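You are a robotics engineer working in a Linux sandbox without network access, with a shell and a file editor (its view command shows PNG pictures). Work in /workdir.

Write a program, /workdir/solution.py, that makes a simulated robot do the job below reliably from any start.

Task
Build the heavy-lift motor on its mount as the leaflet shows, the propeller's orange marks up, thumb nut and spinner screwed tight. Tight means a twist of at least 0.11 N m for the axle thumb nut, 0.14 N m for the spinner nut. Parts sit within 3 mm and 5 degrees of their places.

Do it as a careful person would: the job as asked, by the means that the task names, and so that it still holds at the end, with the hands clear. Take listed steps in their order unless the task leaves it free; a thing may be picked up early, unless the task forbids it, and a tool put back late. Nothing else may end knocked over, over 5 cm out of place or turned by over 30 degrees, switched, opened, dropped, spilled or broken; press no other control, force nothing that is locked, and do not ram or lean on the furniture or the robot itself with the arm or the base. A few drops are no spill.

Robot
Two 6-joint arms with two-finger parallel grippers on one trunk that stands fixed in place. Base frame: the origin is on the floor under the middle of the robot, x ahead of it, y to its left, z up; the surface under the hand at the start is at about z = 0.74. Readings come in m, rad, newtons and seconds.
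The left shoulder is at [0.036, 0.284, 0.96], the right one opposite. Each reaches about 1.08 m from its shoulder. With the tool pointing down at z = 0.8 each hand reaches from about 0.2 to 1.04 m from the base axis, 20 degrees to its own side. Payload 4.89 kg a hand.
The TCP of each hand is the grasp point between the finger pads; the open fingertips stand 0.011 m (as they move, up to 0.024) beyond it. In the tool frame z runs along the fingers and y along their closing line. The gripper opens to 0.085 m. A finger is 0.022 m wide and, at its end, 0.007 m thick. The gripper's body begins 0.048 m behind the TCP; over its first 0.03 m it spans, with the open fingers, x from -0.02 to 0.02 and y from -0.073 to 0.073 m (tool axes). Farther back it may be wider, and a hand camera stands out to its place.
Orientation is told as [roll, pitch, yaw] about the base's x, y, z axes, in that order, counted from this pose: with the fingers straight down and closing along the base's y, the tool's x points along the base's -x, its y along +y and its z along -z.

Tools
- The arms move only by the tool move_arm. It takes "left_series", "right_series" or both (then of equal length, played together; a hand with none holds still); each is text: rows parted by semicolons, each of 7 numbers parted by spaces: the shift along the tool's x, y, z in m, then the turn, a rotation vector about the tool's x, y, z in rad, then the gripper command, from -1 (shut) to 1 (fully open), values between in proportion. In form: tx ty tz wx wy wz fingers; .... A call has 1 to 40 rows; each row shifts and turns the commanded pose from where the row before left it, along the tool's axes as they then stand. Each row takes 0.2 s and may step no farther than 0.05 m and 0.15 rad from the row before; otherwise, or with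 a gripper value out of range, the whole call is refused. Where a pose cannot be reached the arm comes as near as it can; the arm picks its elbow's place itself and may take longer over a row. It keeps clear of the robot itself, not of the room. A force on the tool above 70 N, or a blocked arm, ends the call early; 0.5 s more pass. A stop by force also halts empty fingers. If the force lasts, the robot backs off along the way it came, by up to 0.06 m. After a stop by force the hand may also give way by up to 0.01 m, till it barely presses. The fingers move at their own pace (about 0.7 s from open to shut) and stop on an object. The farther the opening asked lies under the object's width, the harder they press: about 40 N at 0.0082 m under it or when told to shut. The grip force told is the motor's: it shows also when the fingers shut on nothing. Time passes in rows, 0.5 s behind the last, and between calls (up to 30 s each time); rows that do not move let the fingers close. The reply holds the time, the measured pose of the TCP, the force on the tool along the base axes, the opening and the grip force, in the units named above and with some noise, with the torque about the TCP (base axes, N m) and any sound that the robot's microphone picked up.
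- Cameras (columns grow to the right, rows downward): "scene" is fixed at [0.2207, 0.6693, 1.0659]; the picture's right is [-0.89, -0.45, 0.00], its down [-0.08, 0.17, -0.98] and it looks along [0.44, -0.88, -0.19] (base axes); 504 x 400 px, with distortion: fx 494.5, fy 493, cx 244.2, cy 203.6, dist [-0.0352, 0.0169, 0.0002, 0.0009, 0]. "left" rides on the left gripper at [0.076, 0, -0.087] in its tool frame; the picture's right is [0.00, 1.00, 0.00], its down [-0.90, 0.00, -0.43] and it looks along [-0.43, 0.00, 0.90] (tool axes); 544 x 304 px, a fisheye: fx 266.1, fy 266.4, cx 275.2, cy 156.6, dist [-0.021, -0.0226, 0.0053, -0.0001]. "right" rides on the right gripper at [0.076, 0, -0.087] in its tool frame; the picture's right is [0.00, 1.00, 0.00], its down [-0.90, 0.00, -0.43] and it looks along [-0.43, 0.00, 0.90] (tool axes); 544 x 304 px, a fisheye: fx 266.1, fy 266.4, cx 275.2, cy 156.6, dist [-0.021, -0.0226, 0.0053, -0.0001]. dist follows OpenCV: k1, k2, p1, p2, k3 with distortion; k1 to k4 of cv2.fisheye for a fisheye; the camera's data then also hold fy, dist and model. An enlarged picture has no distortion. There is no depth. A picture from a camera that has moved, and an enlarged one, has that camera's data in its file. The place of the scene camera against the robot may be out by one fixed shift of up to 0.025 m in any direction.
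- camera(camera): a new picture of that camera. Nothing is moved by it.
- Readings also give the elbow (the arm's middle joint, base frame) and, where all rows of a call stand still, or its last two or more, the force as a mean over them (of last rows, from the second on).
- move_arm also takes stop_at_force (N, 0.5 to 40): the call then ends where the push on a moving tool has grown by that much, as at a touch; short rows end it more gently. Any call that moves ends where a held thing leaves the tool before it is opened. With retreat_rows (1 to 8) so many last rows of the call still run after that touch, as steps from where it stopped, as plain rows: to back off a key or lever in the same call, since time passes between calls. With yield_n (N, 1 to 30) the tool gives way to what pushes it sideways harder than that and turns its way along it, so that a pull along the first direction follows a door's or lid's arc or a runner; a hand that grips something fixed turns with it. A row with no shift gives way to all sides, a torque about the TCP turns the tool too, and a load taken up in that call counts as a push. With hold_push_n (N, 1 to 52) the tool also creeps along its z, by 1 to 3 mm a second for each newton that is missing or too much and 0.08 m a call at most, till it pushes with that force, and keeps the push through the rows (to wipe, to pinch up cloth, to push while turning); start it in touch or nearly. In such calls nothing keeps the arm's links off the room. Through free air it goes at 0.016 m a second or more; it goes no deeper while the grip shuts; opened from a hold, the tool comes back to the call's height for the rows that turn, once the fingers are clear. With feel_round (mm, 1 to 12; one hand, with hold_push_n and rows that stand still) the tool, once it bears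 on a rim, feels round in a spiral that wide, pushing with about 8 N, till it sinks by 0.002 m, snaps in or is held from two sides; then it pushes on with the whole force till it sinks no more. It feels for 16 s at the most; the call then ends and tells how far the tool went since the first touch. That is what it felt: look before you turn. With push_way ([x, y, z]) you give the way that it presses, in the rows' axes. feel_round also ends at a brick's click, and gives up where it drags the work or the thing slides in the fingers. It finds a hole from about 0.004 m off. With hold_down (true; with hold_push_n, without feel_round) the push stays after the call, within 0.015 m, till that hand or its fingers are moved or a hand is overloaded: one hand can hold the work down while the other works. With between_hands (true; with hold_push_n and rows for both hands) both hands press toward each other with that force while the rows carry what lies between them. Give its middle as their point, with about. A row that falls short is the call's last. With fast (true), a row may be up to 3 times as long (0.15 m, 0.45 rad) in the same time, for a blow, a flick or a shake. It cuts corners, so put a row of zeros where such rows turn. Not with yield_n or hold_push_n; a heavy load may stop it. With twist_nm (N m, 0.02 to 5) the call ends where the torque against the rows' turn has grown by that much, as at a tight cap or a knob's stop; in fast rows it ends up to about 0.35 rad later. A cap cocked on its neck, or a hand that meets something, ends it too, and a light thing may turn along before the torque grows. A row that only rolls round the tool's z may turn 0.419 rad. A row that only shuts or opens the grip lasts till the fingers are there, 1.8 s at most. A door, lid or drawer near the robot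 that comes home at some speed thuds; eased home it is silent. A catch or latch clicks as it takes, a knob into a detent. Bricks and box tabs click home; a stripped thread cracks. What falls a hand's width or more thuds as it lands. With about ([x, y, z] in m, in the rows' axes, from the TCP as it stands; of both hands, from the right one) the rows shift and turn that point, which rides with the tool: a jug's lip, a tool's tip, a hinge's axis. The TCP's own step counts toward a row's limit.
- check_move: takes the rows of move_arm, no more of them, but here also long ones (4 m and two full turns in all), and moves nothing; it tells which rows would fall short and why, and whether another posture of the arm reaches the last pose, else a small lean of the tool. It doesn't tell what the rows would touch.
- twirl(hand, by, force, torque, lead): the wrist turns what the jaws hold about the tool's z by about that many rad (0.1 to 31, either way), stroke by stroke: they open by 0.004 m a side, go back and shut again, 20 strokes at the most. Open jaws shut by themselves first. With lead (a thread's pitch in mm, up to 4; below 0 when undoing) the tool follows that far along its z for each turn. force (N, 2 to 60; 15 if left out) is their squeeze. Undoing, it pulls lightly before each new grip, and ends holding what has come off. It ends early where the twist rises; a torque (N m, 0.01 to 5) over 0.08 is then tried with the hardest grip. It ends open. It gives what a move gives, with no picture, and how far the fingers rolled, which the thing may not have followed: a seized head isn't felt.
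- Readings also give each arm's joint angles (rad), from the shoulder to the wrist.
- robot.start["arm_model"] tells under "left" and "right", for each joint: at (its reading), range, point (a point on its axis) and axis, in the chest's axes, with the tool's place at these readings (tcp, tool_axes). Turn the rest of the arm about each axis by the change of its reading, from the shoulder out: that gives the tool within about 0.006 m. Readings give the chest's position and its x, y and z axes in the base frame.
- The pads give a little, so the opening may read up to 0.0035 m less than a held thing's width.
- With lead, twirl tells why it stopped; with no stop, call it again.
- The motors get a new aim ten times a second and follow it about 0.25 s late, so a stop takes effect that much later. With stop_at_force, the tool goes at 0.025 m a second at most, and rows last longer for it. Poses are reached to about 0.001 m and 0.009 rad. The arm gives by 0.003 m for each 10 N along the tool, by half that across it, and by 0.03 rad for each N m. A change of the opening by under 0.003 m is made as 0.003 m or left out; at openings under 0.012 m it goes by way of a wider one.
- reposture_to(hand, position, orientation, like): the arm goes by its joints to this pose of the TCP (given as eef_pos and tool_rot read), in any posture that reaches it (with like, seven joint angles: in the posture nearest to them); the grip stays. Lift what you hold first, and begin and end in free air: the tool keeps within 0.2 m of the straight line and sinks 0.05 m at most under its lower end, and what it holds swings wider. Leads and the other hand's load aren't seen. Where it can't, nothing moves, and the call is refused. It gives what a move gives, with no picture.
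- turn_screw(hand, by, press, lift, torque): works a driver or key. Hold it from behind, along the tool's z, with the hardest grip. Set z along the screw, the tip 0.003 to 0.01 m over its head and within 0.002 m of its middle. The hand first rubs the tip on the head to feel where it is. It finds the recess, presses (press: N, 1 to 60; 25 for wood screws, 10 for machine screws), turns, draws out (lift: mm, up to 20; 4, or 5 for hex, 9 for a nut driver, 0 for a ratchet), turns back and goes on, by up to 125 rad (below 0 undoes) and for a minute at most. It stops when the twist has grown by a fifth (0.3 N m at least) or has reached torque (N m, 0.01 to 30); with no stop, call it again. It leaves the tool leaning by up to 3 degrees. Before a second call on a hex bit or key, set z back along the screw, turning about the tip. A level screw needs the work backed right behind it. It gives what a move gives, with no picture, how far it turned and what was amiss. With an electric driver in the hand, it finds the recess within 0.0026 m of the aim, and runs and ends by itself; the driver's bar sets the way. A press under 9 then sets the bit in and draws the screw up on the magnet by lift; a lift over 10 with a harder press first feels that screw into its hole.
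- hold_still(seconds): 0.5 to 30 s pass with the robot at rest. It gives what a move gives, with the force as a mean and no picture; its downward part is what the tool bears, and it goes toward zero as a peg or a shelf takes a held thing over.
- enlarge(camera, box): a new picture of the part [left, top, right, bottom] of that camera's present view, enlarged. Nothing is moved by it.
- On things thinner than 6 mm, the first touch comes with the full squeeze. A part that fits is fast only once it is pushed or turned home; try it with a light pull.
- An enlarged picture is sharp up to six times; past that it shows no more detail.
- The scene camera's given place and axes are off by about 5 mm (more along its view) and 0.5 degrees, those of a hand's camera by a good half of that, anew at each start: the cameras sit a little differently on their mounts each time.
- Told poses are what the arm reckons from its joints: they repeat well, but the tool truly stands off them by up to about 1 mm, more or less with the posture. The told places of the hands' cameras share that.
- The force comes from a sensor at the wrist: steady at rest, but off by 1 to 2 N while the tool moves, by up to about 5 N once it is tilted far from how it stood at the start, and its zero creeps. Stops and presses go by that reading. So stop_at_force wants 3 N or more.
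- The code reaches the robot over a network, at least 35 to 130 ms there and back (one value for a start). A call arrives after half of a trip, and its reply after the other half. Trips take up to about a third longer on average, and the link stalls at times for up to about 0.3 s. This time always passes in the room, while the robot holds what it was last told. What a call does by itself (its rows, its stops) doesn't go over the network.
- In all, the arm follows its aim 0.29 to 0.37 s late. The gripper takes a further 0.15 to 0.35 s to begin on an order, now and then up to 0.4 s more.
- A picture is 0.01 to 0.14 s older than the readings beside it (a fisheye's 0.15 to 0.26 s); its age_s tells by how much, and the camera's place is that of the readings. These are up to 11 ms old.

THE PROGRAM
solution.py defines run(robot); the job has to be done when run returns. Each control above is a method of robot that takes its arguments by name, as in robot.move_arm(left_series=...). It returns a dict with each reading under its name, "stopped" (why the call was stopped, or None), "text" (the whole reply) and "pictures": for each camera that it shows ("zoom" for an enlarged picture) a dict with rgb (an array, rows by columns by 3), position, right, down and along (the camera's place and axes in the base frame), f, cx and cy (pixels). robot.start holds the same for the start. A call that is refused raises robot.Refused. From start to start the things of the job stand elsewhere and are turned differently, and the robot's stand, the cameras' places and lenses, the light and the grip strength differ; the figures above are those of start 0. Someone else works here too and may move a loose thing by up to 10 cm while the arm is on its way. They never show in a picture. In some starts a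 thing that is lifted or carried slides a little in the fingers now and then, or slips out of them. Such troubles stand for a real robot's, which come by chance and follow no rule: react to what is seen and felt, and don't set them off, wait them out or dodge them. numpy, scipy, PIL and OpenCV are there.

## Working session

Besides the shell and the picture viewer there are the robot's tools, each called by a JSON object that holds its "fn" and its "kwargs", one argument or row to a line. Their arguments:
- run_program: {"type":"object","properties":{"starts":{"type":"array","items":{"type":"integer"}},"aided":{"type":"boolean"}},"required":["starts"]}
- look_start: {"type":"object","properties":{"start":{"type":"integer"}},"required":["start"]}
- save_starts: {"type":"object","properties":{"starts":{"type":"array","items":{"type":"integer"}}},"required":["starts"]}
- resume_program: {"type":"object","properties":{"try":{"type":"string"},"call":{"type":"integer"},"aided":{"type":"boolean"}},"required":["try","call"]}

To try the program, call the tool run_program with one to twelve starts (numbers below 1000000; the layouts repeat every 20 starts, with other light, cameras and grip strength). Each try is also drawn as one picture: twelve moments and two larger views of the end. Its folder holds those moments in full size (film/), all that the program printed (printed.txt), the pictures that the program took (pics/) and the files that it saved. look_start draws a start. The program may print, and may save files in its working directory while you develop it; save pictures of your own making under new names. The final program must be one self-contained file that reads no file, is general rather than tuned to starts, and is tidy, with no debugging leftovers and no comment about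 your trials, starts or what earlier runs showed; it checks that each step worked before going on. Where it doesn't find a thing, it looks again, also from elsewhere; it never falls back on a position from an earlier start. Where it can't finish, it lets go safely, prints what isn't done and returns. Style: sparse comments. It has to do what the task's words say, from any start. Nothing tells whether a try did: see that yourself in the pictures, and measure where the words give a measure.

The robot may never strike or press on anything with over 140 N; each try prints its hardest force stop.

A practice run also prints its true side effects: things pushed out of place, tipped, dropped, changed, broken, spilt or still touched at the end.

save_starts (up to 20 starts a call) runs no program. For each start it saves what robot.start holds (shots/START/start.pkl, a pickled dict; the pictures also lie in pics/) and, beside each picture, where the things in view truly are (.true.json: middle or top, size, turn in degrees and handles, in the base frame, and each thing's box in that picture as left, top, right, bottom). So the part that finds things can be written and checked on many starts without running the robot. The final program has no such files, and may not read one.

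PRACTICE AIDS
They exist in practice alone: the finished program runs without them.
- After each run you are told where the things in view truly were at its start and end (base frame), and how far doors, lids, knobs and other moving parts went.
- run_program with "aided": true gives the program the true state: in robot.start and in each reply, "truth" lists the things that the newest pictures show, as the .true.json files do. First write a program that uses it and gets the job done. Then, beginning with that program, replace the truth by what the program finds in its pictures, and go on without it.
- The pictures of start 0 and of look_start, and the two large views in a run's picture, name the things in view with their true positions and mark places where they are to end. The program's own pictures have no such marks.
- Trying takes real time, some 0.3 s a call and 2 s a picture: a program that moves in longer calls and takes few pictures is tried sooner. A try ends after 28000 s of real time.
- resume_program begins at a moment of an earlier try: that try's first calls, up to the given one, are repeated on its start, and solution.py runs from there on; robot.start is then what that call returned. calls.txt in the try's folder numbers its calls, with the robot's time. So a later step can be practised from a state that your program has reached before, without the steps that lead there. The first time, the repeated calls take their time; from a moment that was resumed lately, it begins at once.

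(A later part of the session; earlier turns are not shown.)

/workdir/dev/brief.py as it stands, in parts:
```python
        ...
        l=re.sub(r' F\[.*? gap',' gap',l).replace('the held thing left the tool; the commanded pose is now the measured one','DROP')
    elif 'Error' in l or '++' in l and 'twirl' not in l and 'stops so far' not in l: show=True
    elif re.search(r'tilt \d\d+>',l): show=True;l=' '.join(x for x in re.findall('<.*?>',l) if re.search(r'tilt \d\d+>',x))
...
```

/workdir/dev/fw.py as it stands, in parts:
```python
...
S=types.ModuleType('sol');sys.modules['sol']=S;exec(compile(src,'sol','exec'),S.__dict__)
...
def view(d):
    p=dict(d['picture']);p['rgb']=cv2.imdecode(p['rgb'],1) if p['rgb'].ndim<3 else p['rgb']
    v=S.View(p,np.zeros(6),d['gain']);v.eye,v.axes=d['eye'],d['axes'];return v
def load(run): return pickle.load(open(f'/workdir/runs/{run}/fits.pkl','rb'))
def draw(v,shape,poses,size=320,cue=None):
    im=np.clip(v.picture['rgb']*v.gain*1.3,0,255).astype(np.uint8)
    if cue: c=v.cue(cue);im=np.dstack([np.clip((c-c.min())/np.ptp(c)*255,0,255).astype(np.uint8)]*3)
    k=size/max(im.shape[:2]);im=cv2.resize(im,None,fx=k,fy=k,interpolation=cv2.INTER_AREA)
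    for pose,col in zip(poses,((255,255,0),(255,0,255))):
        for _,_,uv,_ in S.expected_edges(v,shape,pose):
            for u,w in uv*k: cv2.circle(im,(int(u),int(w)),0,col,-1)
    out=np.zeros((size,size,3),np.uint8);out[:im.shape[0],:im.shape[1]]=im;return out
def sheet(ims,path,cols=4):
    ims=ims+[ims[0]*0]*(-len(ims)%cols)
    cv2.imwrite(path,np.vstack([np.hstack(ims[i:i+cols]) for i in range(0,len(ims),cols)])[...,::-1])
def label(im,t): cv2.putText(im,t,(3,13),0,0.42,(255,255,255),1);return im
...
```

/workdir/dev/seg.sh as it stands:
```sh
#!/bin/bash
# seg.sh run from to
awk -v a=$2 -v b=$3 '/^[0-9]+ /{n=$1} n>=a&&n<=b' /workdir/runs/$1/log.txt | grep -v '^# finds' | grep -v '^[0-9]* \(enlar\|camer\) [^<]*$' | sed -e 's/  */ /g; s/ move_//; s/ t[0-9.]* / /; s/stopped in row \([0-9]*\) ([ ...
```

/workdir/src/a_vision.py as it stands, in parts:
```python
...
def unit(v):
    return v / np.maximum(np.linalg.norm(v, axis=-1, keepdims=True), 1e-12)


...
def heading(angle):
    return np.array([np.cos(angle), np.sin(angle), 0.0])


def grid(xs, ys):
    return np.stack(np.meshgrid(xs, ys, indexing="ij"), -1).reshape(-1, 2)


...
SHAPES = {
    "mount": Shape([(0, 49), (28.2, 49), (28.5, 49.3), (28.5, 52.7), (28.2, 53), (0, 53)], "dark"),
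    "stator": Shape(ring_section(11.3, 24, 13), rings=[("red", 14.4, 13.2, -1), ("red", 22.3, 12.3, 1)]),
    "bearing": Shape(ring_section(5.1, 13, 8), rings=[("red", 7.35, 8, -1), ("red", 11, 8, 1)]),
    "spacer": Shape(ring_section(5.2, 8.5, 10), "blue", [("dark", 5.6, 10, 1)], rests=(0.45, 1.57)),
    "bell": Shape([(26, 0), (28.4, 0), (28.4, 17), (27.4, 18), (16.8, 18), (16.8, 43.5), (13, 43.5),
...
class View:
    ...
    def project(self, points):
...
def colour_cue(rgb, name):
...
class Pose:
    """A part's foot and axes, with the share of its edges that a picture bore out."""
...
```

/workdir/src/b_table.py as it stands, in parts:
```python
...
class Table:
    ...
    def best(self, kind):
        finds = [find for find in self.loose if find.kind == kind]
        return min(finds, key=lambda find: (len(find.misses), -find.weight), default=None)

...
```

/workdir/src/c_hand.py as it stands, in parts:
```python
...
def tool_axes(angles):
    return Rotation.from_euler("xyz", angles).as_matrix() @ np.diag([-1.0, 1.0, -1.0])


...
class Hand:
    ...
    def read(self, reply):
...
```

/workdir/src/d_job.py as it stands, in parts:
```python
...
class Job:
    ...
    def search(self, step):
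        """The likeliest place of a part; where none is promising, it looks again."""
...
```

{"fn": "run_program", "kwargs": {
  "starts": [62,63,64,65,66,67],
  "aided": true
}}

```text
start 62: the program ran to its end; ended at 855 s after 413 calls; force stops 0; side effects: lm propeller is still touched; picture: runs/021_start62/film.png
truly, at the start (base frame, m): wound stator middle [0.54, -0.173, 0.747], turned -164.0 degrees; ball bearing middle [0.711, 0.096, 0.744], turned 154.0 degrees; bearing spacer middle [0.413, 0.176, 0.745], turned 128.0 degrees; ball bearing middle [0.541, 0.048, 0.744], turned 72.0 degrees; rotor bell middle [0.687, 0.012, 0.769], turned 54.0 degrees; two-blade propeller middle [0.635, -0.367, 0.744], turned 165.0 degrees; axle thumb nut middle [0.419, -0.031, 0.753], turned 112.0 degrees; spinner nut middle [0.768, -0.21, 0.758], turned 176.0 degrees; leaflet middle [0.925, -0.132, 0.873], turned -90.0 degrees
truly, at the end (base frame, m): wound stator middle [0.54, -0.173, 0.747], turned -164.0 degrees; ball bearing middle [0.711, 0.096, 0.744], turned 154.0 degrees; bearing spacer middle [0.413, 0.176, 0.745], turned 128.0 degrees; ball bearing middle [0.541, 0.048, 0.744], turned 72.0 degrees; rotor bell middle [0.561, 0.199, 0.769], turned 130.0 degrees; two-blade propeller middle [0.663, -0.441, 0.822], turned -62.0 degrees; axle thumb nut middle [0.419, -0.031, 0.753], turned 112.0 degrees; spinner nut middle [0.768, -0.21, 0.758], turned 176.0 degrees; leaflet middle [0.925, -0.132, 0.873], turned -90.0 degrees
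FAILED propeller Trouble('the right hand was stopped: stopped in row 3 (right hand): the arm was 
FAILED stator Trouble('the right hand was stopped: stopped in row 2 (right hand): the arm was 
FAILED lower bearing Trouble('the right hand was stopped: stopped in row 2 (right hand): the arm was 
FAILED thumb nut Trouble('the right hand was stopped: stopped in row 3 (right hand): the arm was 
FAILED spinner Trouble('the right hand was stopped: stopped in row 2 (right hand): the arm was 
FAILED spacer Trouble('the right hand was stopped: stopped in row 3 (right hand): the arm was 
The motor is built.
The hands are not clear: the right hand was stopped: stopped in row 3 (right hand): the arm was blocked (hand on something outside); the commanded pose is now the measured one.

start 63: the program ran to its end; ended at 193 s after 102 calls; force stops 0; side effects: none; picture: runs/021_start63/film.png
truly, at the start (base frame, m): wound stator middle [0.71, 0.285, 0.747], turned -11.0 degrees; ball bearing middle [0.66, 0.192, 0.744], turned 42.0 degrees; bearing spacer middle [0.743, 0.164, 0.745], turned -65.0 degrees; ball bearing middle [0.535, 0.092, 0.744], turned 161.0 degrees; rotor bell middle [0.785, -0.279, 0.769], turned 132.0 degrees; two-blade propeller middle [0.685, -0.334, 0.744], turned -87.0 degrees; axle thumb nut middle [0.66, 0.093, 0.753], turned 22.0 degrees; spinner nut middle [0.615, -0.057, 0.758], turned 1.0 degrees
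truly, at the end (base frame, m): wound stator middle [0.71, 0.285, 0.747], turned -11.0 degrees; ball bearing middle [0.66, 0.192, 0.744], turned 42.0 degrees; bearing spacer middle [0.743, 0.164, 0.745], turned -65.0 degrees; ball bearing middle [0.535, 0.092, 0.744], turned 161.0 degrees; rotor bell middle [0.472, -0.358, 0.769], turned 19.0 degrees; two-blade propeller middle [0.643, -0.345, 0.744], turned -65.0 degrees; axle thumb nut middle [0.66, 0.093, 0.753], turned 22.0 degrees; spinner nut middle [0.615, -0.057, 0.758], turned 1.0 degrees
FAILED rotor bell Trouble('the right hand was stopped: stopped in row 3 (right hand): the arm was 
FAILED propeller Trouble('the right hand was stopped: stopped in row 2 (right hand): the arm was 
FAILED stator Trouble('the right hand was stopped: stopped in row 3 (right hand): the arm was 
FAILED lower bearing Trouble('the right hand was stopped: stopped in row 2 (right hand): the arm was 
FAILED thumb nut Trouble('the right hand was stopped: stopped in row 3 (right hand): the arm was 
FAILED spinner Trouble('the right hand was stopped: stopped in row 2 (right hand): the arm was 
FAILED spacer Trouble('the right hand was stopped: stopped in row 3 (right hand): the arm was 
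The motor is built.
The hands are not clear: the right hand was stopped: stopped in row 3 (right hand): the arm was blocked (forearm on something outside); the commanded pose is now the measured one.

start 64: the program ran to its end; ended at 1420 s after 687 calls; force stops 0; side effects: none; picture: runs/021_start64/film.png
truly, at the start (base frame, m): wound stator middle [0.676, 0.135, 0.747], turned 155.0 degrees; ball bearing middle [0.604, 0.165, 0.744], turned -51.0 degrees; bearing spacer middle [0.755, -0.019, 0.745], turned 59.0 degrees; ball bearing middle [0.572, 0.109, 0.744], turned 144.0 degrees; rotor bell middle [0.628, -0.096, 0.769], turned 46.0 degrees; two-blade propeller middle [0.818, -0.026, 0.744], turned -90.0 degrees; axle thumb nut middle [0.603, 0.036, 0.753], turned 20.0 degrees; spinner nut middle [0.752, -0.084, 0.758], turned -104.0 degrees
truly, at the end (base frame, m): wound stator middle [0.558, 0.319, 0.747], turned -140.0 degrees; ball bearing middle [0.439, 0.24, 0.744], turned -142.0 degrees; bearing spacer middle [0.72, -0.28, 0.745], turned -158.0 degrees; ball bearing middle [0.572, 0.109, 0.744], turned 144.0 degrees; rotor bell middle [0.44, 0.081, 0.769], turned 83.0 degrees; two-blade propeller middle [0.752, 0.0, 0.744], turned -110.0 degrees; axle thumb nut middle [0.72, 0.279, 0.753], turned 104.0 degrees; spinner nut middle [0.601, -0.201, 0.758], turned -168.0 degrees
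FAILED propeller DeadEnd('the propeller could not be taken up')
The motor is built.

start 65: the program ran to its end; ended at 425 s after 201 calls; force stops 0; side effects: lm propeller is still touched; picture: runs/021_start65/film.png
truly, at the start (base frame, m): wound stator middle [0.516, -0.083, 0.747], turned -122.0 degrees; ball bearing middle [0.611, 0.001, 0.744], turned 38.0 degrees; bearing spacer middle [0.738, 0.109, 0.745], turned -87.0 degrees; ball bearing middle [0.732, -0.219, 0.744], turned -145.0 degrees; rotor bell middle [0.537, -0.216, 0.769], turned 57.0 degrees; two-blade propeller middle [0.673, -0.397, 0.744], turned 122.0 degrees; axle thumb nut middle [0.651, 0.053, 0.753], turned 30.0 degrees; spinner nut middle [0.773, -0.133, 0.758], turned -150.0 degrees
truly, at the end (base frame, m): wound stator middle [0.516, -0.083, 0.747], turned -122.0 degrees; ball bearing middle [0.611, 0.001, 0.744], turned 38.0 degrees; bearing spacer middle [0.738, 0.109, 0.745], turned -87.0 degrees; ball bearing middle [0.732, -0.219, 0.744], turned -145.0 degrees; rotor bell middle [0.481, -0.362, 0.769], turned 79.0 degrees; two-blade propeller middle [0.673, -0.361, 0.805], turned -53.0 degrees; axle thumb nut middle [0.651, 0.053, 0.753], turned 30.0 degrees; spinner nut middle [0.773, -0.133, 0.758], turned -150.0 degrees; leaflet middle [0.925, -0.078, 0.873], turned -92.0 degrees
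FAILED propeller Trouble('the right hand was stopped: stopped in row 2 (right hand): the arm was 
FAILED stator Trouble('the right hand was stopped: stopped in row 3 (right hand): the arm was 
FAILED lower bearing Trouble('the right hand was stopped: stopped in row 3 (right hand): the arm was 
FAILED thumb nut Trouble('the right hand was stopped: stopped in row 3 (right hand): the arm was 
FAILED spinner Trouble('the right hand was stopped: stopped in row 2 (right hand): the arm was 
FAILED spacer Trouble('the right hand was stopped: stopped in row 3 (right hand): the arm was 
The motor is built.
The hands are not clear: the right hand was stopped: stopped in row 3 (right hand): the arm was blocked (hand on something outside); the commanded pose is now the measured one.

start 66: the program ran to its end; ended at 1068 s after 505 calls; force stops 0; side effects: none; picture: runs/021_start66/film.png
truly, at the start (base frame, m): wound stator middle [0.76, 0.292, 0.747], turned -20.0 degrees; ball bearing middle [0.696, 0.215, 0.744], turned -124.0 degrees; bearing spacer middle [0.636, -0.123, 0.745], turned 14.0 degrees; ball bearing middle [0.572, 0.047, 0.744], turned -110.0 degrees; rotor bell middle [0.424, -0.24, 0.769], turned 12.0 degrees; two-blade propeller middle [0.791, -0.271, 0.744], turned 87.0 degrees; axle thumb nut middle [0.73, 0.053, 0.753], turned 88.0 degrees; spinner nut middle [0.693, -0.32, 0.758], turned 9.0 degrees
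truly, at the end (base frame, m): wound stator middle [0.721, 0.36, 0.747], turned -155.0 degrees; ball bearing middle [0.68, 0.161, 0.744], turned 130.0 degrees; bearing spacer middle [0.636, -0.123, 0.745], turned 14.0 degrees; ball bearing middle [0.572, 0.047, 0.744], turned -110.0 degrees; rotor bell middle [0.481, -0.28, 0.769], turned 138.0 degrees; two-blade propeller middle [0.772, -0.119, 0.744], turned 73.0 degrees; axle thumb nut middle [0.551, -0.355, 0.751], turned -160.0 degrees; spinner nut middle [0.693, -0.32, 0.758], turned 9.0 degrees
FAILED propeller DeadEnd('the propeller was not found')
FAILED thumb nut Trouble('the right hand was stopped: stopped in row 3 (right hand): the arm was 
FAILED spinner Trouble('the right hand was stopped: stopped in row 3 (right hand): the arm was 
FAILED spacer Trouble('the right hand was stopped: stopped in row 3 (right hand): the arm was 
The motor is built.
The hands are not clear: the right hand was stopped: stopped in row 3 (right hand): the arm was blocked (forearm on something outside); the commanded pose is now the measured one.

start 67: the program ran to its end; ended at 462 s after 224 calls; force stops 0; side effects: lm propeller is still touched; picture: runs/021_start67/film.png
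truly, at the start (base frame, m): wound stator middle [0.606, -0.203, 0.747], turned 43.0 degrees; ball bearing middle [0.61, 0.069, 0.744], turned 108.0 degrees; bearing spacer middle [0.56, -0.127, 0.745], turned 18.0 degrees; ball bearing middle [0.798, -0.06, 0.744], turned 136.0 degrees; rotor bell middle [0.738, -0.235, 0.769], turned 115.0 degrees; two-blade propeller middle [0.535, -0.404, 0.744], turned 131.0 degrees; axle thumb nut middle [0.802, -0.007, 0.753], turned 87.0 degrees; spinner nut middle [0.822, -0.247, 0.758], turned -98.0 degrees
truly, at the end (base frame, m): wound stator middle [0.606, -0.203, 0.747], turned 43.0 degrees; ball bearing middle [0.61, 0.069, 0.744], turned 108.0 degrees; bearing spacer middle [0.56, -0.127, 0.745], turned 18.0 degrees; ball bearing middle [0.798, -0.06, 0.744], turned 136.0 degrees; rotor bell middle [0.72, -0.36, 0.769], turned 60.0 degrees; two-blade propeller middle [0.462, -0.373, 0.814], turned 90.0 degrees; axle thumb nut middle [0.802, -0.007, 0.753], turned 87.0 degrees; spinner nut middle [0.822, -0.247, 0.758], turned -98.0 degrees
FAILED propeller Trouble('the right hand was stopped: stopped in row 3 (right hand): the arm was 
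FAILED stator Trouble('the right hand was stopped: stopped in row 2 (right hand): the arm was 
FAILED lower bearing Trouble('the right hand was stopped: stopped in row 3 (right hand): the arm was 
FAILED thumb nut Trouble('the right hand was stopped: stopped in row 3 (right hand): the arm was 
FAILED spinner Trouble('the right hand was stopped: stopped in row 3 (right hand): the arm was 
FAILED spacer Trouble('the right hand was stopped: stopped in row 2 (right hand): the arm was 
The motor is built.
The hands are not clear: the right hand was stopped: stopped in row 3 (right hand): the arm was blocked (forearm on something outside); the commanded pose is now the measured one.
```

```bash
cd /workdir
for s in 62 63 65 66 67; do n=$(grep -m1 -n 'blocked\|above 70' runs/021_start$s/log.txt | cut -d: -f2 | cut -d' ' -f1); echo "== $s"; dev/seg.sh 021_start$s $((n-3)) $((n+1)) 175 | grep -v TROUBLE; done; head -c 600 runs/021_start63/calls.txt
```

```text
== 62
396 r fetch>set_down [0.5995,-0.3597,0.852] [0.012,1.501,-1.192] F[-2.3,2.3,-1.5] gap 0.04 17.6
397 r set_down>release [0.5994,-0.3597,0.8519] [0.012,1.501,-1.192] F[-2.5,2.8,-1.6] gap 0.054 0.0
398 r fetch>set_down [0.6354,-0.4526,0.8592] [0.011,1.501,-1.194] F[-2.7,2.8,-2.4] gap 0.054 0.0
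399 r set_down>straighten [0.6394,-0.449,0.8597] [-0.002,1.501,-1.201] F[-2.7,2.1,-1.9] gap 0.054 0.1 STOP r3 the arm was blocked (forearm on something outside); the commanded
400 r clear>release [0.6395,-0.4487,0.8597] [0.0,1.501,-1.199] F[-2.3,2.2,-1.8] gap 0.0679 0.1 ++ hardest press of base,trunk or arm so far: 35 N | stops so far: 1
== 63
83 r fetch>set_down [0.4793,-0.3591,0.7873] [0.009,1.103,-1.597] F[-1.4,-0.6,3.3] gap 0.0336 20.3
84 r set_down>release [0.4793,-0.3591,0.7873] [0.009,1.103,-1.597] F[-1.7,-0.3,4.3] gap 0.0483 0.1
85 r fetch>set_down [0.4793,-0.3591,0.7873] [0.009,1.103,-1.597] F[-1.7,-0.5,4.2] gap 0.0483 0.1
86 r set_down>straighten [0.4766,-0.3655,0.7926] [-0.004,1.106,-1.602] F[-1.6,-0.9,4.1] gap 0.0481 0.1 STOP r3 the arm was blocked (forearm on something outside); the commande
87 r clear>release [0.4769,-0.3655,0.7921] [-0.002,1.105,-1.6] F[-1.6,-0.6,4.2] gap 0.0619 0.1 ++ the right forearm leant on something,up to 15 N | hardest press of base,trunk
== 65
183 r fetch>set_down [0.6398,-0.3193,0.8726] [-0.045,1.498,-1.248] F[-0.1,-5.1,2.0] gap 0.0396 18.5
184 r fetch>set_down [0.6408,-0.3204,0.8444] [-0.052,1.499,-1.253] F[0.1,-5.5,2.8] gap 0.0396 17.9
185 r set_down>release [0.6408,-0.3204,0.8444] [-0.053,1.499,-1.255] F[0.0,-4.9,1.8] gap 0.054 0.1
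186 r fetch>set_down [0.6742,-0.3935,0.851] [-0.094,1.501,-1.288] F[-0.4,-5.1,1.4] gap 0.054 0.0 STOP r14 the arm was blocked (forearm on something outside); the commanded pos
187 r set_down>straighten [0.6786,-0.4038,0.8522] [-0.074,1.498,-1.267] F[-0.4,-5.3,1.6] gap 0.054 0.1 STOP r3 the arm was blocked (hand on something outside); the commanded p
== 66
489 r fetch>set_down [0.5606,-0.3599,0.7617] [-0.01,1.101,-1.202] F[-1.0,-0.1,-2.2] gap 0.0232 18.4
490 r set_down>release [0.5606,-0.3599,0.7617] [-0.01,1.101,-1.202] F[-1.2,-0.1,-1.3] gap 0.0376 0.1
491 r fetch>set_down [0.5606,-0.3599,0.7617] [-0.01,1.101,-1.202] F[-1.3,0.0,-1.3] gap 0.0376 0.4
492 r set_down>straighten [0.5777,-0.4049,0.7867] [-0.014,1.1,-1.206] F[-0.6,0.3,-2.3] gap 0.0376 0.0 STOP r6 the arm was blocked (forearm on something outside); the commanded
493 r clear>release [0.5775,-0.4049,0.7867] [-0.016,1.1,-1.207] F[-0.7,0.0,-2.3] gap 0.0517 0.1 ++ the right forearm leant on something,up to 6 N | stops so far: 1
== 67
207 r fetch>set_down [0.4801,-0.3198,0.8489] [-0.014,1.498,-1.614] F[3.4,1.1,4.7] gap 0.0396 18.1
208 r set_down>release [0.4801,-0.3199,0.8489] [-0.016,1.498,-1.614] F[3.7,1.6,3.4] gap 0.054 0.1
209 r fetch>set_down [0.4765,-0.4172,0.8565] [-0.033,1.497,-1.632] F[2.8,1.9,3.3] gap 0.054 0.0 ++ the right forearm leant on something,up to 17 N
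210 r set_down>straighten [0.474,-0.4061,0.8558] [-0.08,1.499,-1.674] F[3.2,1.1,3.3] gap 0.054 0.1 STOP r2 the arm was blocked (forearm on something outside); the commanded po
211 r clear>release [0.474,-0.4059,0.8558] [-0.08,1.499,-1.674] F[3.0,1.0,3.2] gap 0.0681 0.1 ++ hardest press of base,trunk or arm so far: 63 N | stops so far: 1
1 1.1 s move_arm
2 2.3 s move_arm
3 4.4 s move_arm
4 4.4 s camera
5 7.6 s move_arm
6 7.6 s camera
7 10.5 s move_arm
8 10.6 s camera
9 13.3 s move_arm
10 13.3 s camera
11 16.0 s move_arm
12 16.0 s camera
13 18.8 s move_arm
14 18.8 s camera
15 24.8 s move_arm
16 26.8 s move_arm
17 26.9 s camera
18 28.2 s move_arm
19 28.2 s enlarge
20 31.3 s move_arm
21 31.3 s enlarge
22 36.6 s move_arm
23 36.6 s enlarge
24 38.3 s move_arm
25 38.4 s enlarge
26 43.6 s move_arm
27 43.7 s enlarge
28 46.8 s move_arm
29 46.8 s enlarge
30 53.1 s move_arm
31 59.4 s move_arm
32 59.5 s camera
33 60.7 s move_arm
34 60.8 s 
```

View /workdir/runs/021_start65/film.png

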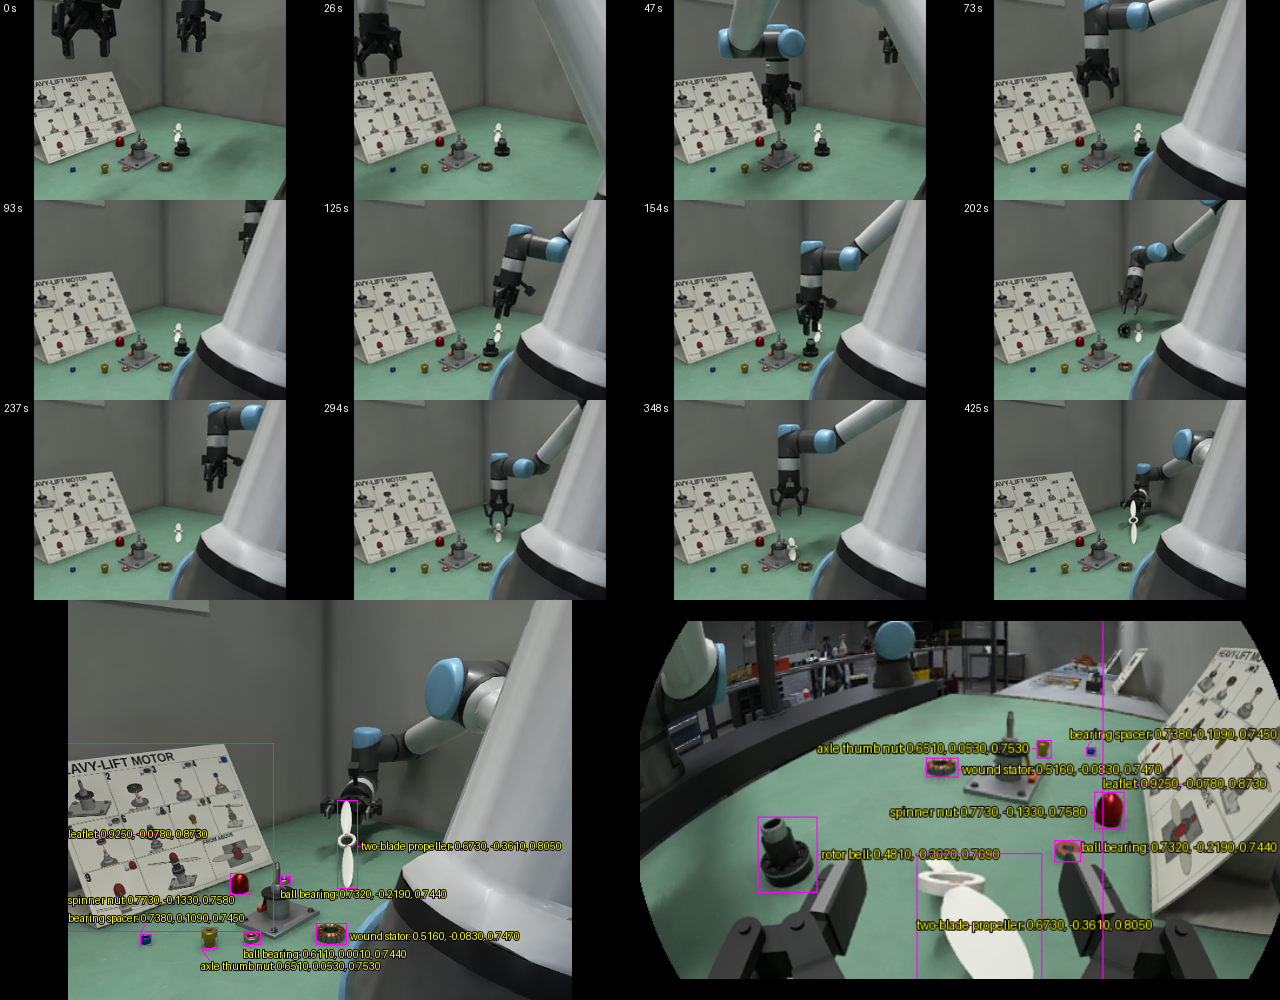

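```bash
cd /workdir && cat dev/kin.py | head -40; cat > dev/t_wall.py <<'E'
import sys,glob,os;sys.path.insert(0,'dev')
from fw import *
ims=[]
for d in sorted(glob.glob('runs/01[89]_start*')):
    P=pickle.load(open(d+'/plans.pkl','rb'))[:6]
    xs,ys=np.arange(0.0,1.5,0.004),np.arange(-1.1,1.1,0.004);xy=S.grid(xs,ys);acc=np.zeros((len(xy),3));best=np.full(len(xy),9.)
    for p in P:
        v=view(p);uv=v.project(np.c_[xy,np.full(len(xy),0.74)]);r=np.hypot(uv[:,0]-275,uv[:,1]-156)/266
        ok=(uv[:,0]>0)&(uv[:,0]<543)&(uv[:,1]>0)&(uv[:,1]<200)&(r<1.0)&(r<best)
        acc[ok]=(v.picture['rgb']*v.gain)[uv[ok,1].astype(int),uv[ok,0].astype(int)];best[ok]=r[ok]
    im=acc.reshape(len(xs),len(ys),3);g=(S.colour_cue(im,'red')<-0.04)
    rows=g[(xs>0.4)&(xs<0.7)].mean(0)>0.5;cols=g[:,(ys>-0.65)&(ys<-0.45)].mean(1)>0.5
    print(d[-2:],'y %.3f %.3f x %.3f %.3f'%(ys[rows].min(),ys[rows].max(),xs[cols].min(),xs[cols].max()),end=' | ')
    ims.append(np.clip(im,0,255).astype(np.uint8)[::-1,::-1].copy())
sheet(ims[:2],'dev/out.png',2)
E
python3 dev/t_wall.py
```

```text
import pickle,numpy as np
from scipy.spatial.transform import Rotation as Rot
from scipy.optimize import least_squares
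from base import rmat
s=pickle.load(open('../shots/1/start.pkl','rb'))
def fk(side,q):
    m=s['arm_model'][side];R=np.eye(3);t=np.array([0,0,0.96]);pts=[];ax=[]
    for a0,p,a,qi in zip(m['at'],m['point'],m['axis'],q):
        p=np.array(p);pts.append(R@p+t);ax.append(R@np.array(a))
        Q=Rot.from_rotvec(np.array(a)*(qi-a0)).as_matrix();t=t+R@(p-Q@p);R=R@Q
    return R@np.array(m['tcp'])+t,R@np.array(m['tool_axes']).T,pts,ax
def ik(side,p,R,q0):
    def f(q):
        a,B,_,_=fk(side,np.insert(q,2,0));return np.r_[a-p,0.3*Rot.from_matrix(B@R.T).as_rotvec()]
    r=least_squares(f,np.delete(q0,2));return np.insert(r.x,2,0),np.linalg.norm(r.fun)
if __name__=='__main__':
    np.set_printoptions(precision=3,suppress=True,linewidth=200)
    print(fk('left',[0.806,1.047,0,1.539,3.524,2.265,0.442])[2])
    for M in [(0.6,-0.14),(0.6,0.12),(0.74,-0.14),(0.74,0.12)]:
        for az in [-80,-60,-40,-20,0,20]:
            R=rmat([0,-1.1,np.radians(az)]);p=np.r_[M,0.805]-R[:,2]*0.008
            q=np.array(s['arm_model']['left']['at'])
            for k in np.linspace(0,1,6): q,e=ik('left',p+[0,0,0.2*(1-k)],rmat([0,-1.1*k,np.radians(az)]),q)
            _,_,pts,ax=fk('left',q);print(M,az,q,'%.3f'%e,'w1',pts[4],'w2',pts[5],'elbow',pts[3])
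25 y -0.756 0.608 x 0.216 0.972 | 28 y -0.708 0.656 x 0.292 0.972 | 32 y -0.764 0.600 x 0.216 0.976 | 33 y -0.808 0.548 x 0.216 0.976 | 34 y -0.768 0.604 x 0.244 0.976 | 35 y -0.608 0.764 x 0.228 0.972 | 36 y -0.660 0.712 x 0.248 0.976 | 37 y -0.760 0.596 x 0.292 0.972 | 40 y -0.704 0.648 x 0.216 0.976 | 41 y -0.812 0.552 x 0.216 0.976 | 42 y -0.812 0.548 x 0.216 0.972 | 43 y -0.660 0.708 x 0.244 0.976 | 44 y -0.660 0.712 x 0.248 0.976 | 45 y -0.756 0.600 x 0.216 0.976 | 46 y -0.708 0.652 x 0.248 0.976 | 47 y -0.756 0.608 x 0.248 0.976 | 48 y -0.704 0.656 x 0.296 0.972 | 49 y -0.720 0.664 x 0.240 0.972 | 50 y -0.700 0.652 x 0.216 0.972 | 51 y -0.660 0.708 x 0.216 0.972 | 
```

View /workdir/dev/out.png

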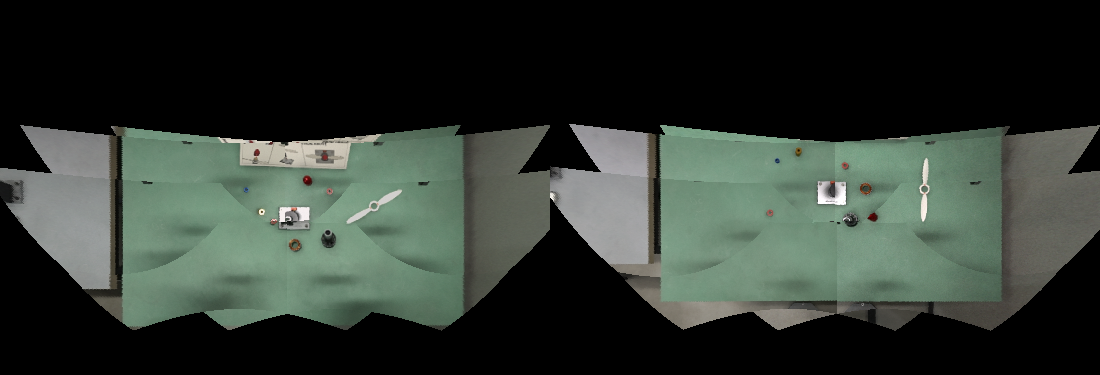

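```bash
cd /workdir; grep -l 'leant\|press of' runs/0*/log.txt; grep -h 'leant' runs/01[5-9]*/log.txt runs/020*/log.txt | cut -c1-60,150-300 | head; cat > dev/t_wall2.py <<'E'
import sys,re,glob,pickle,numpy as np;sys.path.insert(0,'dev')
from fw import *
m=pickle.load(open('shots/1/start.pkl','rb'))['arm_model']['right']
print(np.round(m['point'],3).tolist(),np.round(m['tcp'],3))
base=np.array(m['point'][0][:2])
def wrist1(pos,ang):
    way=S.tool_axes(ang)[:,2];x,y,z=pos-0.242*way-np.r_[base,0]
    plane=S.heading(np.arctan2(y,x)-np.arcsin(0.133/np.hypot(x,y)))
    out,h=np.array([plane[:2]@(x,y),z])-0.1*S.unit(np.array([-way[2],way@plane]))
    return np.r_[base+plane[:2]*out,h],pos-0.242*way,plane
for my,pos,ang in [(-.13,[0.6394,-0.449,0.8597],[0,1.5,-1.2]),(.02,[0.4766,-0.3655,0.7926],[0,1.106,-1.602]),(-.08,[0.6742,-0.3935,0.851],[-0.094,1.5,-1.288]),(-.03,[0.5777,-0.4049,0.7867],[0,1.1,-1.206]),(-.08,[0.4765,-0.4172,0.8565],[-0.033,1.497,-1.632])]:
    w,c,pl=wrist1(np.array(pos),np.array(ang));print('blocked: wrist1',w,'centre',c,'rel. edge %.3f'%(w[1]-(my-0.68)),pl)
num=lambda s:np.array([float(x) for x in re.findall(r'-?\d+\.?\d*(?:e-?\d+)?',s)])
for d in sorted(glob.glob('runs/01[89]_start*')+glob.glob('runs/020*')):
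    L=open(d+'/log.txt').read().split('\n');my=None;best={}
    for l in L:
        if ' move_ r' in l:
            b=re.findall(r'\[(.*?)\]',l);pos,ang=num(b[0]),num(b[1])
            if 'calibrate' in l: my=pos[1]
            who=l.split()[3].split('>')[-1];y=wrist1(pos,ang)[0][1]
            best[who]=min(best.get(who,9),y)
    print(d[-2:],'%.2f'%my,' '.join('%s %.3f'%(k,v-(my-0.68)) for k,v in sorted(best.items(),key=lambda kv:kv[1])[:3]) ) if min(best.values())-(my-0.68)<0.06 else 0
E
python3 dev/t_wall2.py
```

```text
runs/017_start25/log.txt
runs/021_start62/log.txt
runs/021_start63/log.txt
runs/021_start65/log.txt
runs/021_start66/log.txt
runs/021_start67/log.txt
423 move_ r fetch>set_down t910.8 [0.4404,-0.0805,0.7847] [-): the arm was blocked (forearm on something outside); the commanded pose is now the measured one ++ the right forearm leant on something,up to 72 N | 
[[0.06, -0.42, 0.0], [0.066, -0.282, 0.0], [0.066, -0.282, 0.0], [0.19, -0.418, 0.405], [0.57, -0.435, 0.312], [0.576, -0.308, 0.312], [0.675, -0.312, 0.211]] [ 0.675 -0.312  0.069]
blocked: wrist1 [ 0.6496 -0.7826  0.9764] centre [ 0.7269 -0.674   0.8768] rel. edge 0.027 [ 0.8518 -0.5239  0.    ]
blocked: wrist1 [ 0.3365 -0.6447  0.9781] centre [ 0.4699 -0.5817  0.9011] rel. edge 0.015 [ 0.776  -0.6307  0.    ]
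blocked: wrist1 [ 0.6958 -0.7331  0.9676] centre [ 0.7631 -0.6179  0.868 ] rel. edge 0.027 [ 0.8971 -0.4417  0.    ]
blocked: wrist1 [ 0.5409 -0.6946  0.98  ] centre [ 0.6546 -0.6064  0.8965] rel. edge 0.015 [ 0.8684 -0.4959  0.    ]
blocked: wrist1 [ 0.3661 -0.7425  0.9738] centre [ 0.4697 -0.6584  0.8743] rel. edge 0.018 [ 0.6885 -0.7253  0.    ]
35 0.07 park 0.023 survey 0.103 look_over 0.312
55 0.07 survey 0.022 park 0.022 set_down 0.150
```

```bash
cd /workdir && sed -i "s/ and 'stops so far' not in l: show=True/ and ('stops so far' not in l or 'leant' in l) or 'leant' in l: show=True/" dev/brief.py
for s in 64 66; do echo "== $s"; python3 dev/brief.py runs/021_start$s/log.txt 130 | awk '/INJECT propeller/{buf="";on=1} on{buf=buf"\n"$0} /FAILED propeller/{print buf;exit}' | head -12; done
python3 - <<'E'
import sys;sys.path.insert(0,'dev')
from fw import *
ims=[]
F=[f for f in load('021_start64') if f['kind']=='propeller'][-1]
ims+=[label(draw(view(d),S.SHAPES['propeller'],[S.Pose(*F['out'])],320),'%.2f'%F['out'][2]) for d in F['views']]
import re
n=int(re.search(r'(\d+): # INJECT propeller[^\n]*\n(?:(?!.*INJECT).*\n)*.*FAILED propeller',__import__('subprocess').getoutput('python3 dev/brief.py runs/021_start66/log.txt')).group(1))
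P=[p for p in pickle.load(open('runs/021_start66/plans.pkl','rb')) if p['n']>n][0]
im=np.zeros((320,640,3),np.uint8);im[:304,:544]=P['picture']['rgb'];print([(t['centre'],t['tilt']) for t in P['truth'] if 'prop' in t['name']])
cv2.imwrite('dev/out.png',np.hstack(ims+[im])[...,::-1])
E
```

```text
== 64

 193: # INJECT propeller share 0.53 [0.7405 0.0012 0.8913]
 203: # grip propeller 0.0 (True, ([0. , 0. , 1.22]), (0.0), True_, (30.9))
 207: 207 move_ l fetch>grasp t445.0 [0.7555,0.0068,0.7679] [0.004,0.0,1.22] gap 0.0512 0.0 STOP stopped in row 7 (left hand): touch
 214: # grip propeller 0.0 (True, ([ 0. , 0. , -1.93]), (0.0), True_, (31.3))
 218: 218 move_ l fetch>grasp t463.4 [0.7536,0.0075,0.771] [-0.002,-0.002,-1.927] gap 0.0512 0.2 STOP stopped in row 8 (left hand): touc
 225: # grip propeller 0.0 (True, ([0. , 0. , 1.22]), (0.0), True_, (35.9))
 230: 230 move_ l fetch>grasp t484.8 [0.7537,0.0069,0.771] [0.005,0.0,1.22] gap 0.0515 0.1 STOP stopped in row 7 (left hand): touch
 274: # grip propeller 0.0 (True, ([ 0. , 0. , -1.92]), (0.0), True_, (36.3))
 278: 278 move_ l fetch>grasp t584.4 [0.7532,0.0068,0.7709] [-0.003,-0.005,-1.921] gap 0.0512 0.3 STOP stopped in row 7 (left hand): tou
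 285: # grip propeller 0.0 (True, ([0. , 0. , 1.21]), (0.0), True_, (40.9))
 289: 289 move_ l fetch>grasp t608.4 [0.7537,0.007,0.7712] [0.001,0.0,1.218] gap 0.0515 0.4 STOP stopped in row 7 (left hand): touch
== 66

 235: # INJECT propeller share 0.66 [ 0.6985 -0.0633 0.9307]
 238: <propeller [0.732,-0.096,0.748] z[0.733,0.763] y75.0 tilt 166>
 275: # FAILED propeller DeadEnd('the propeller was not found')
[([0.732, -0.096, 0.748], 166)]
```

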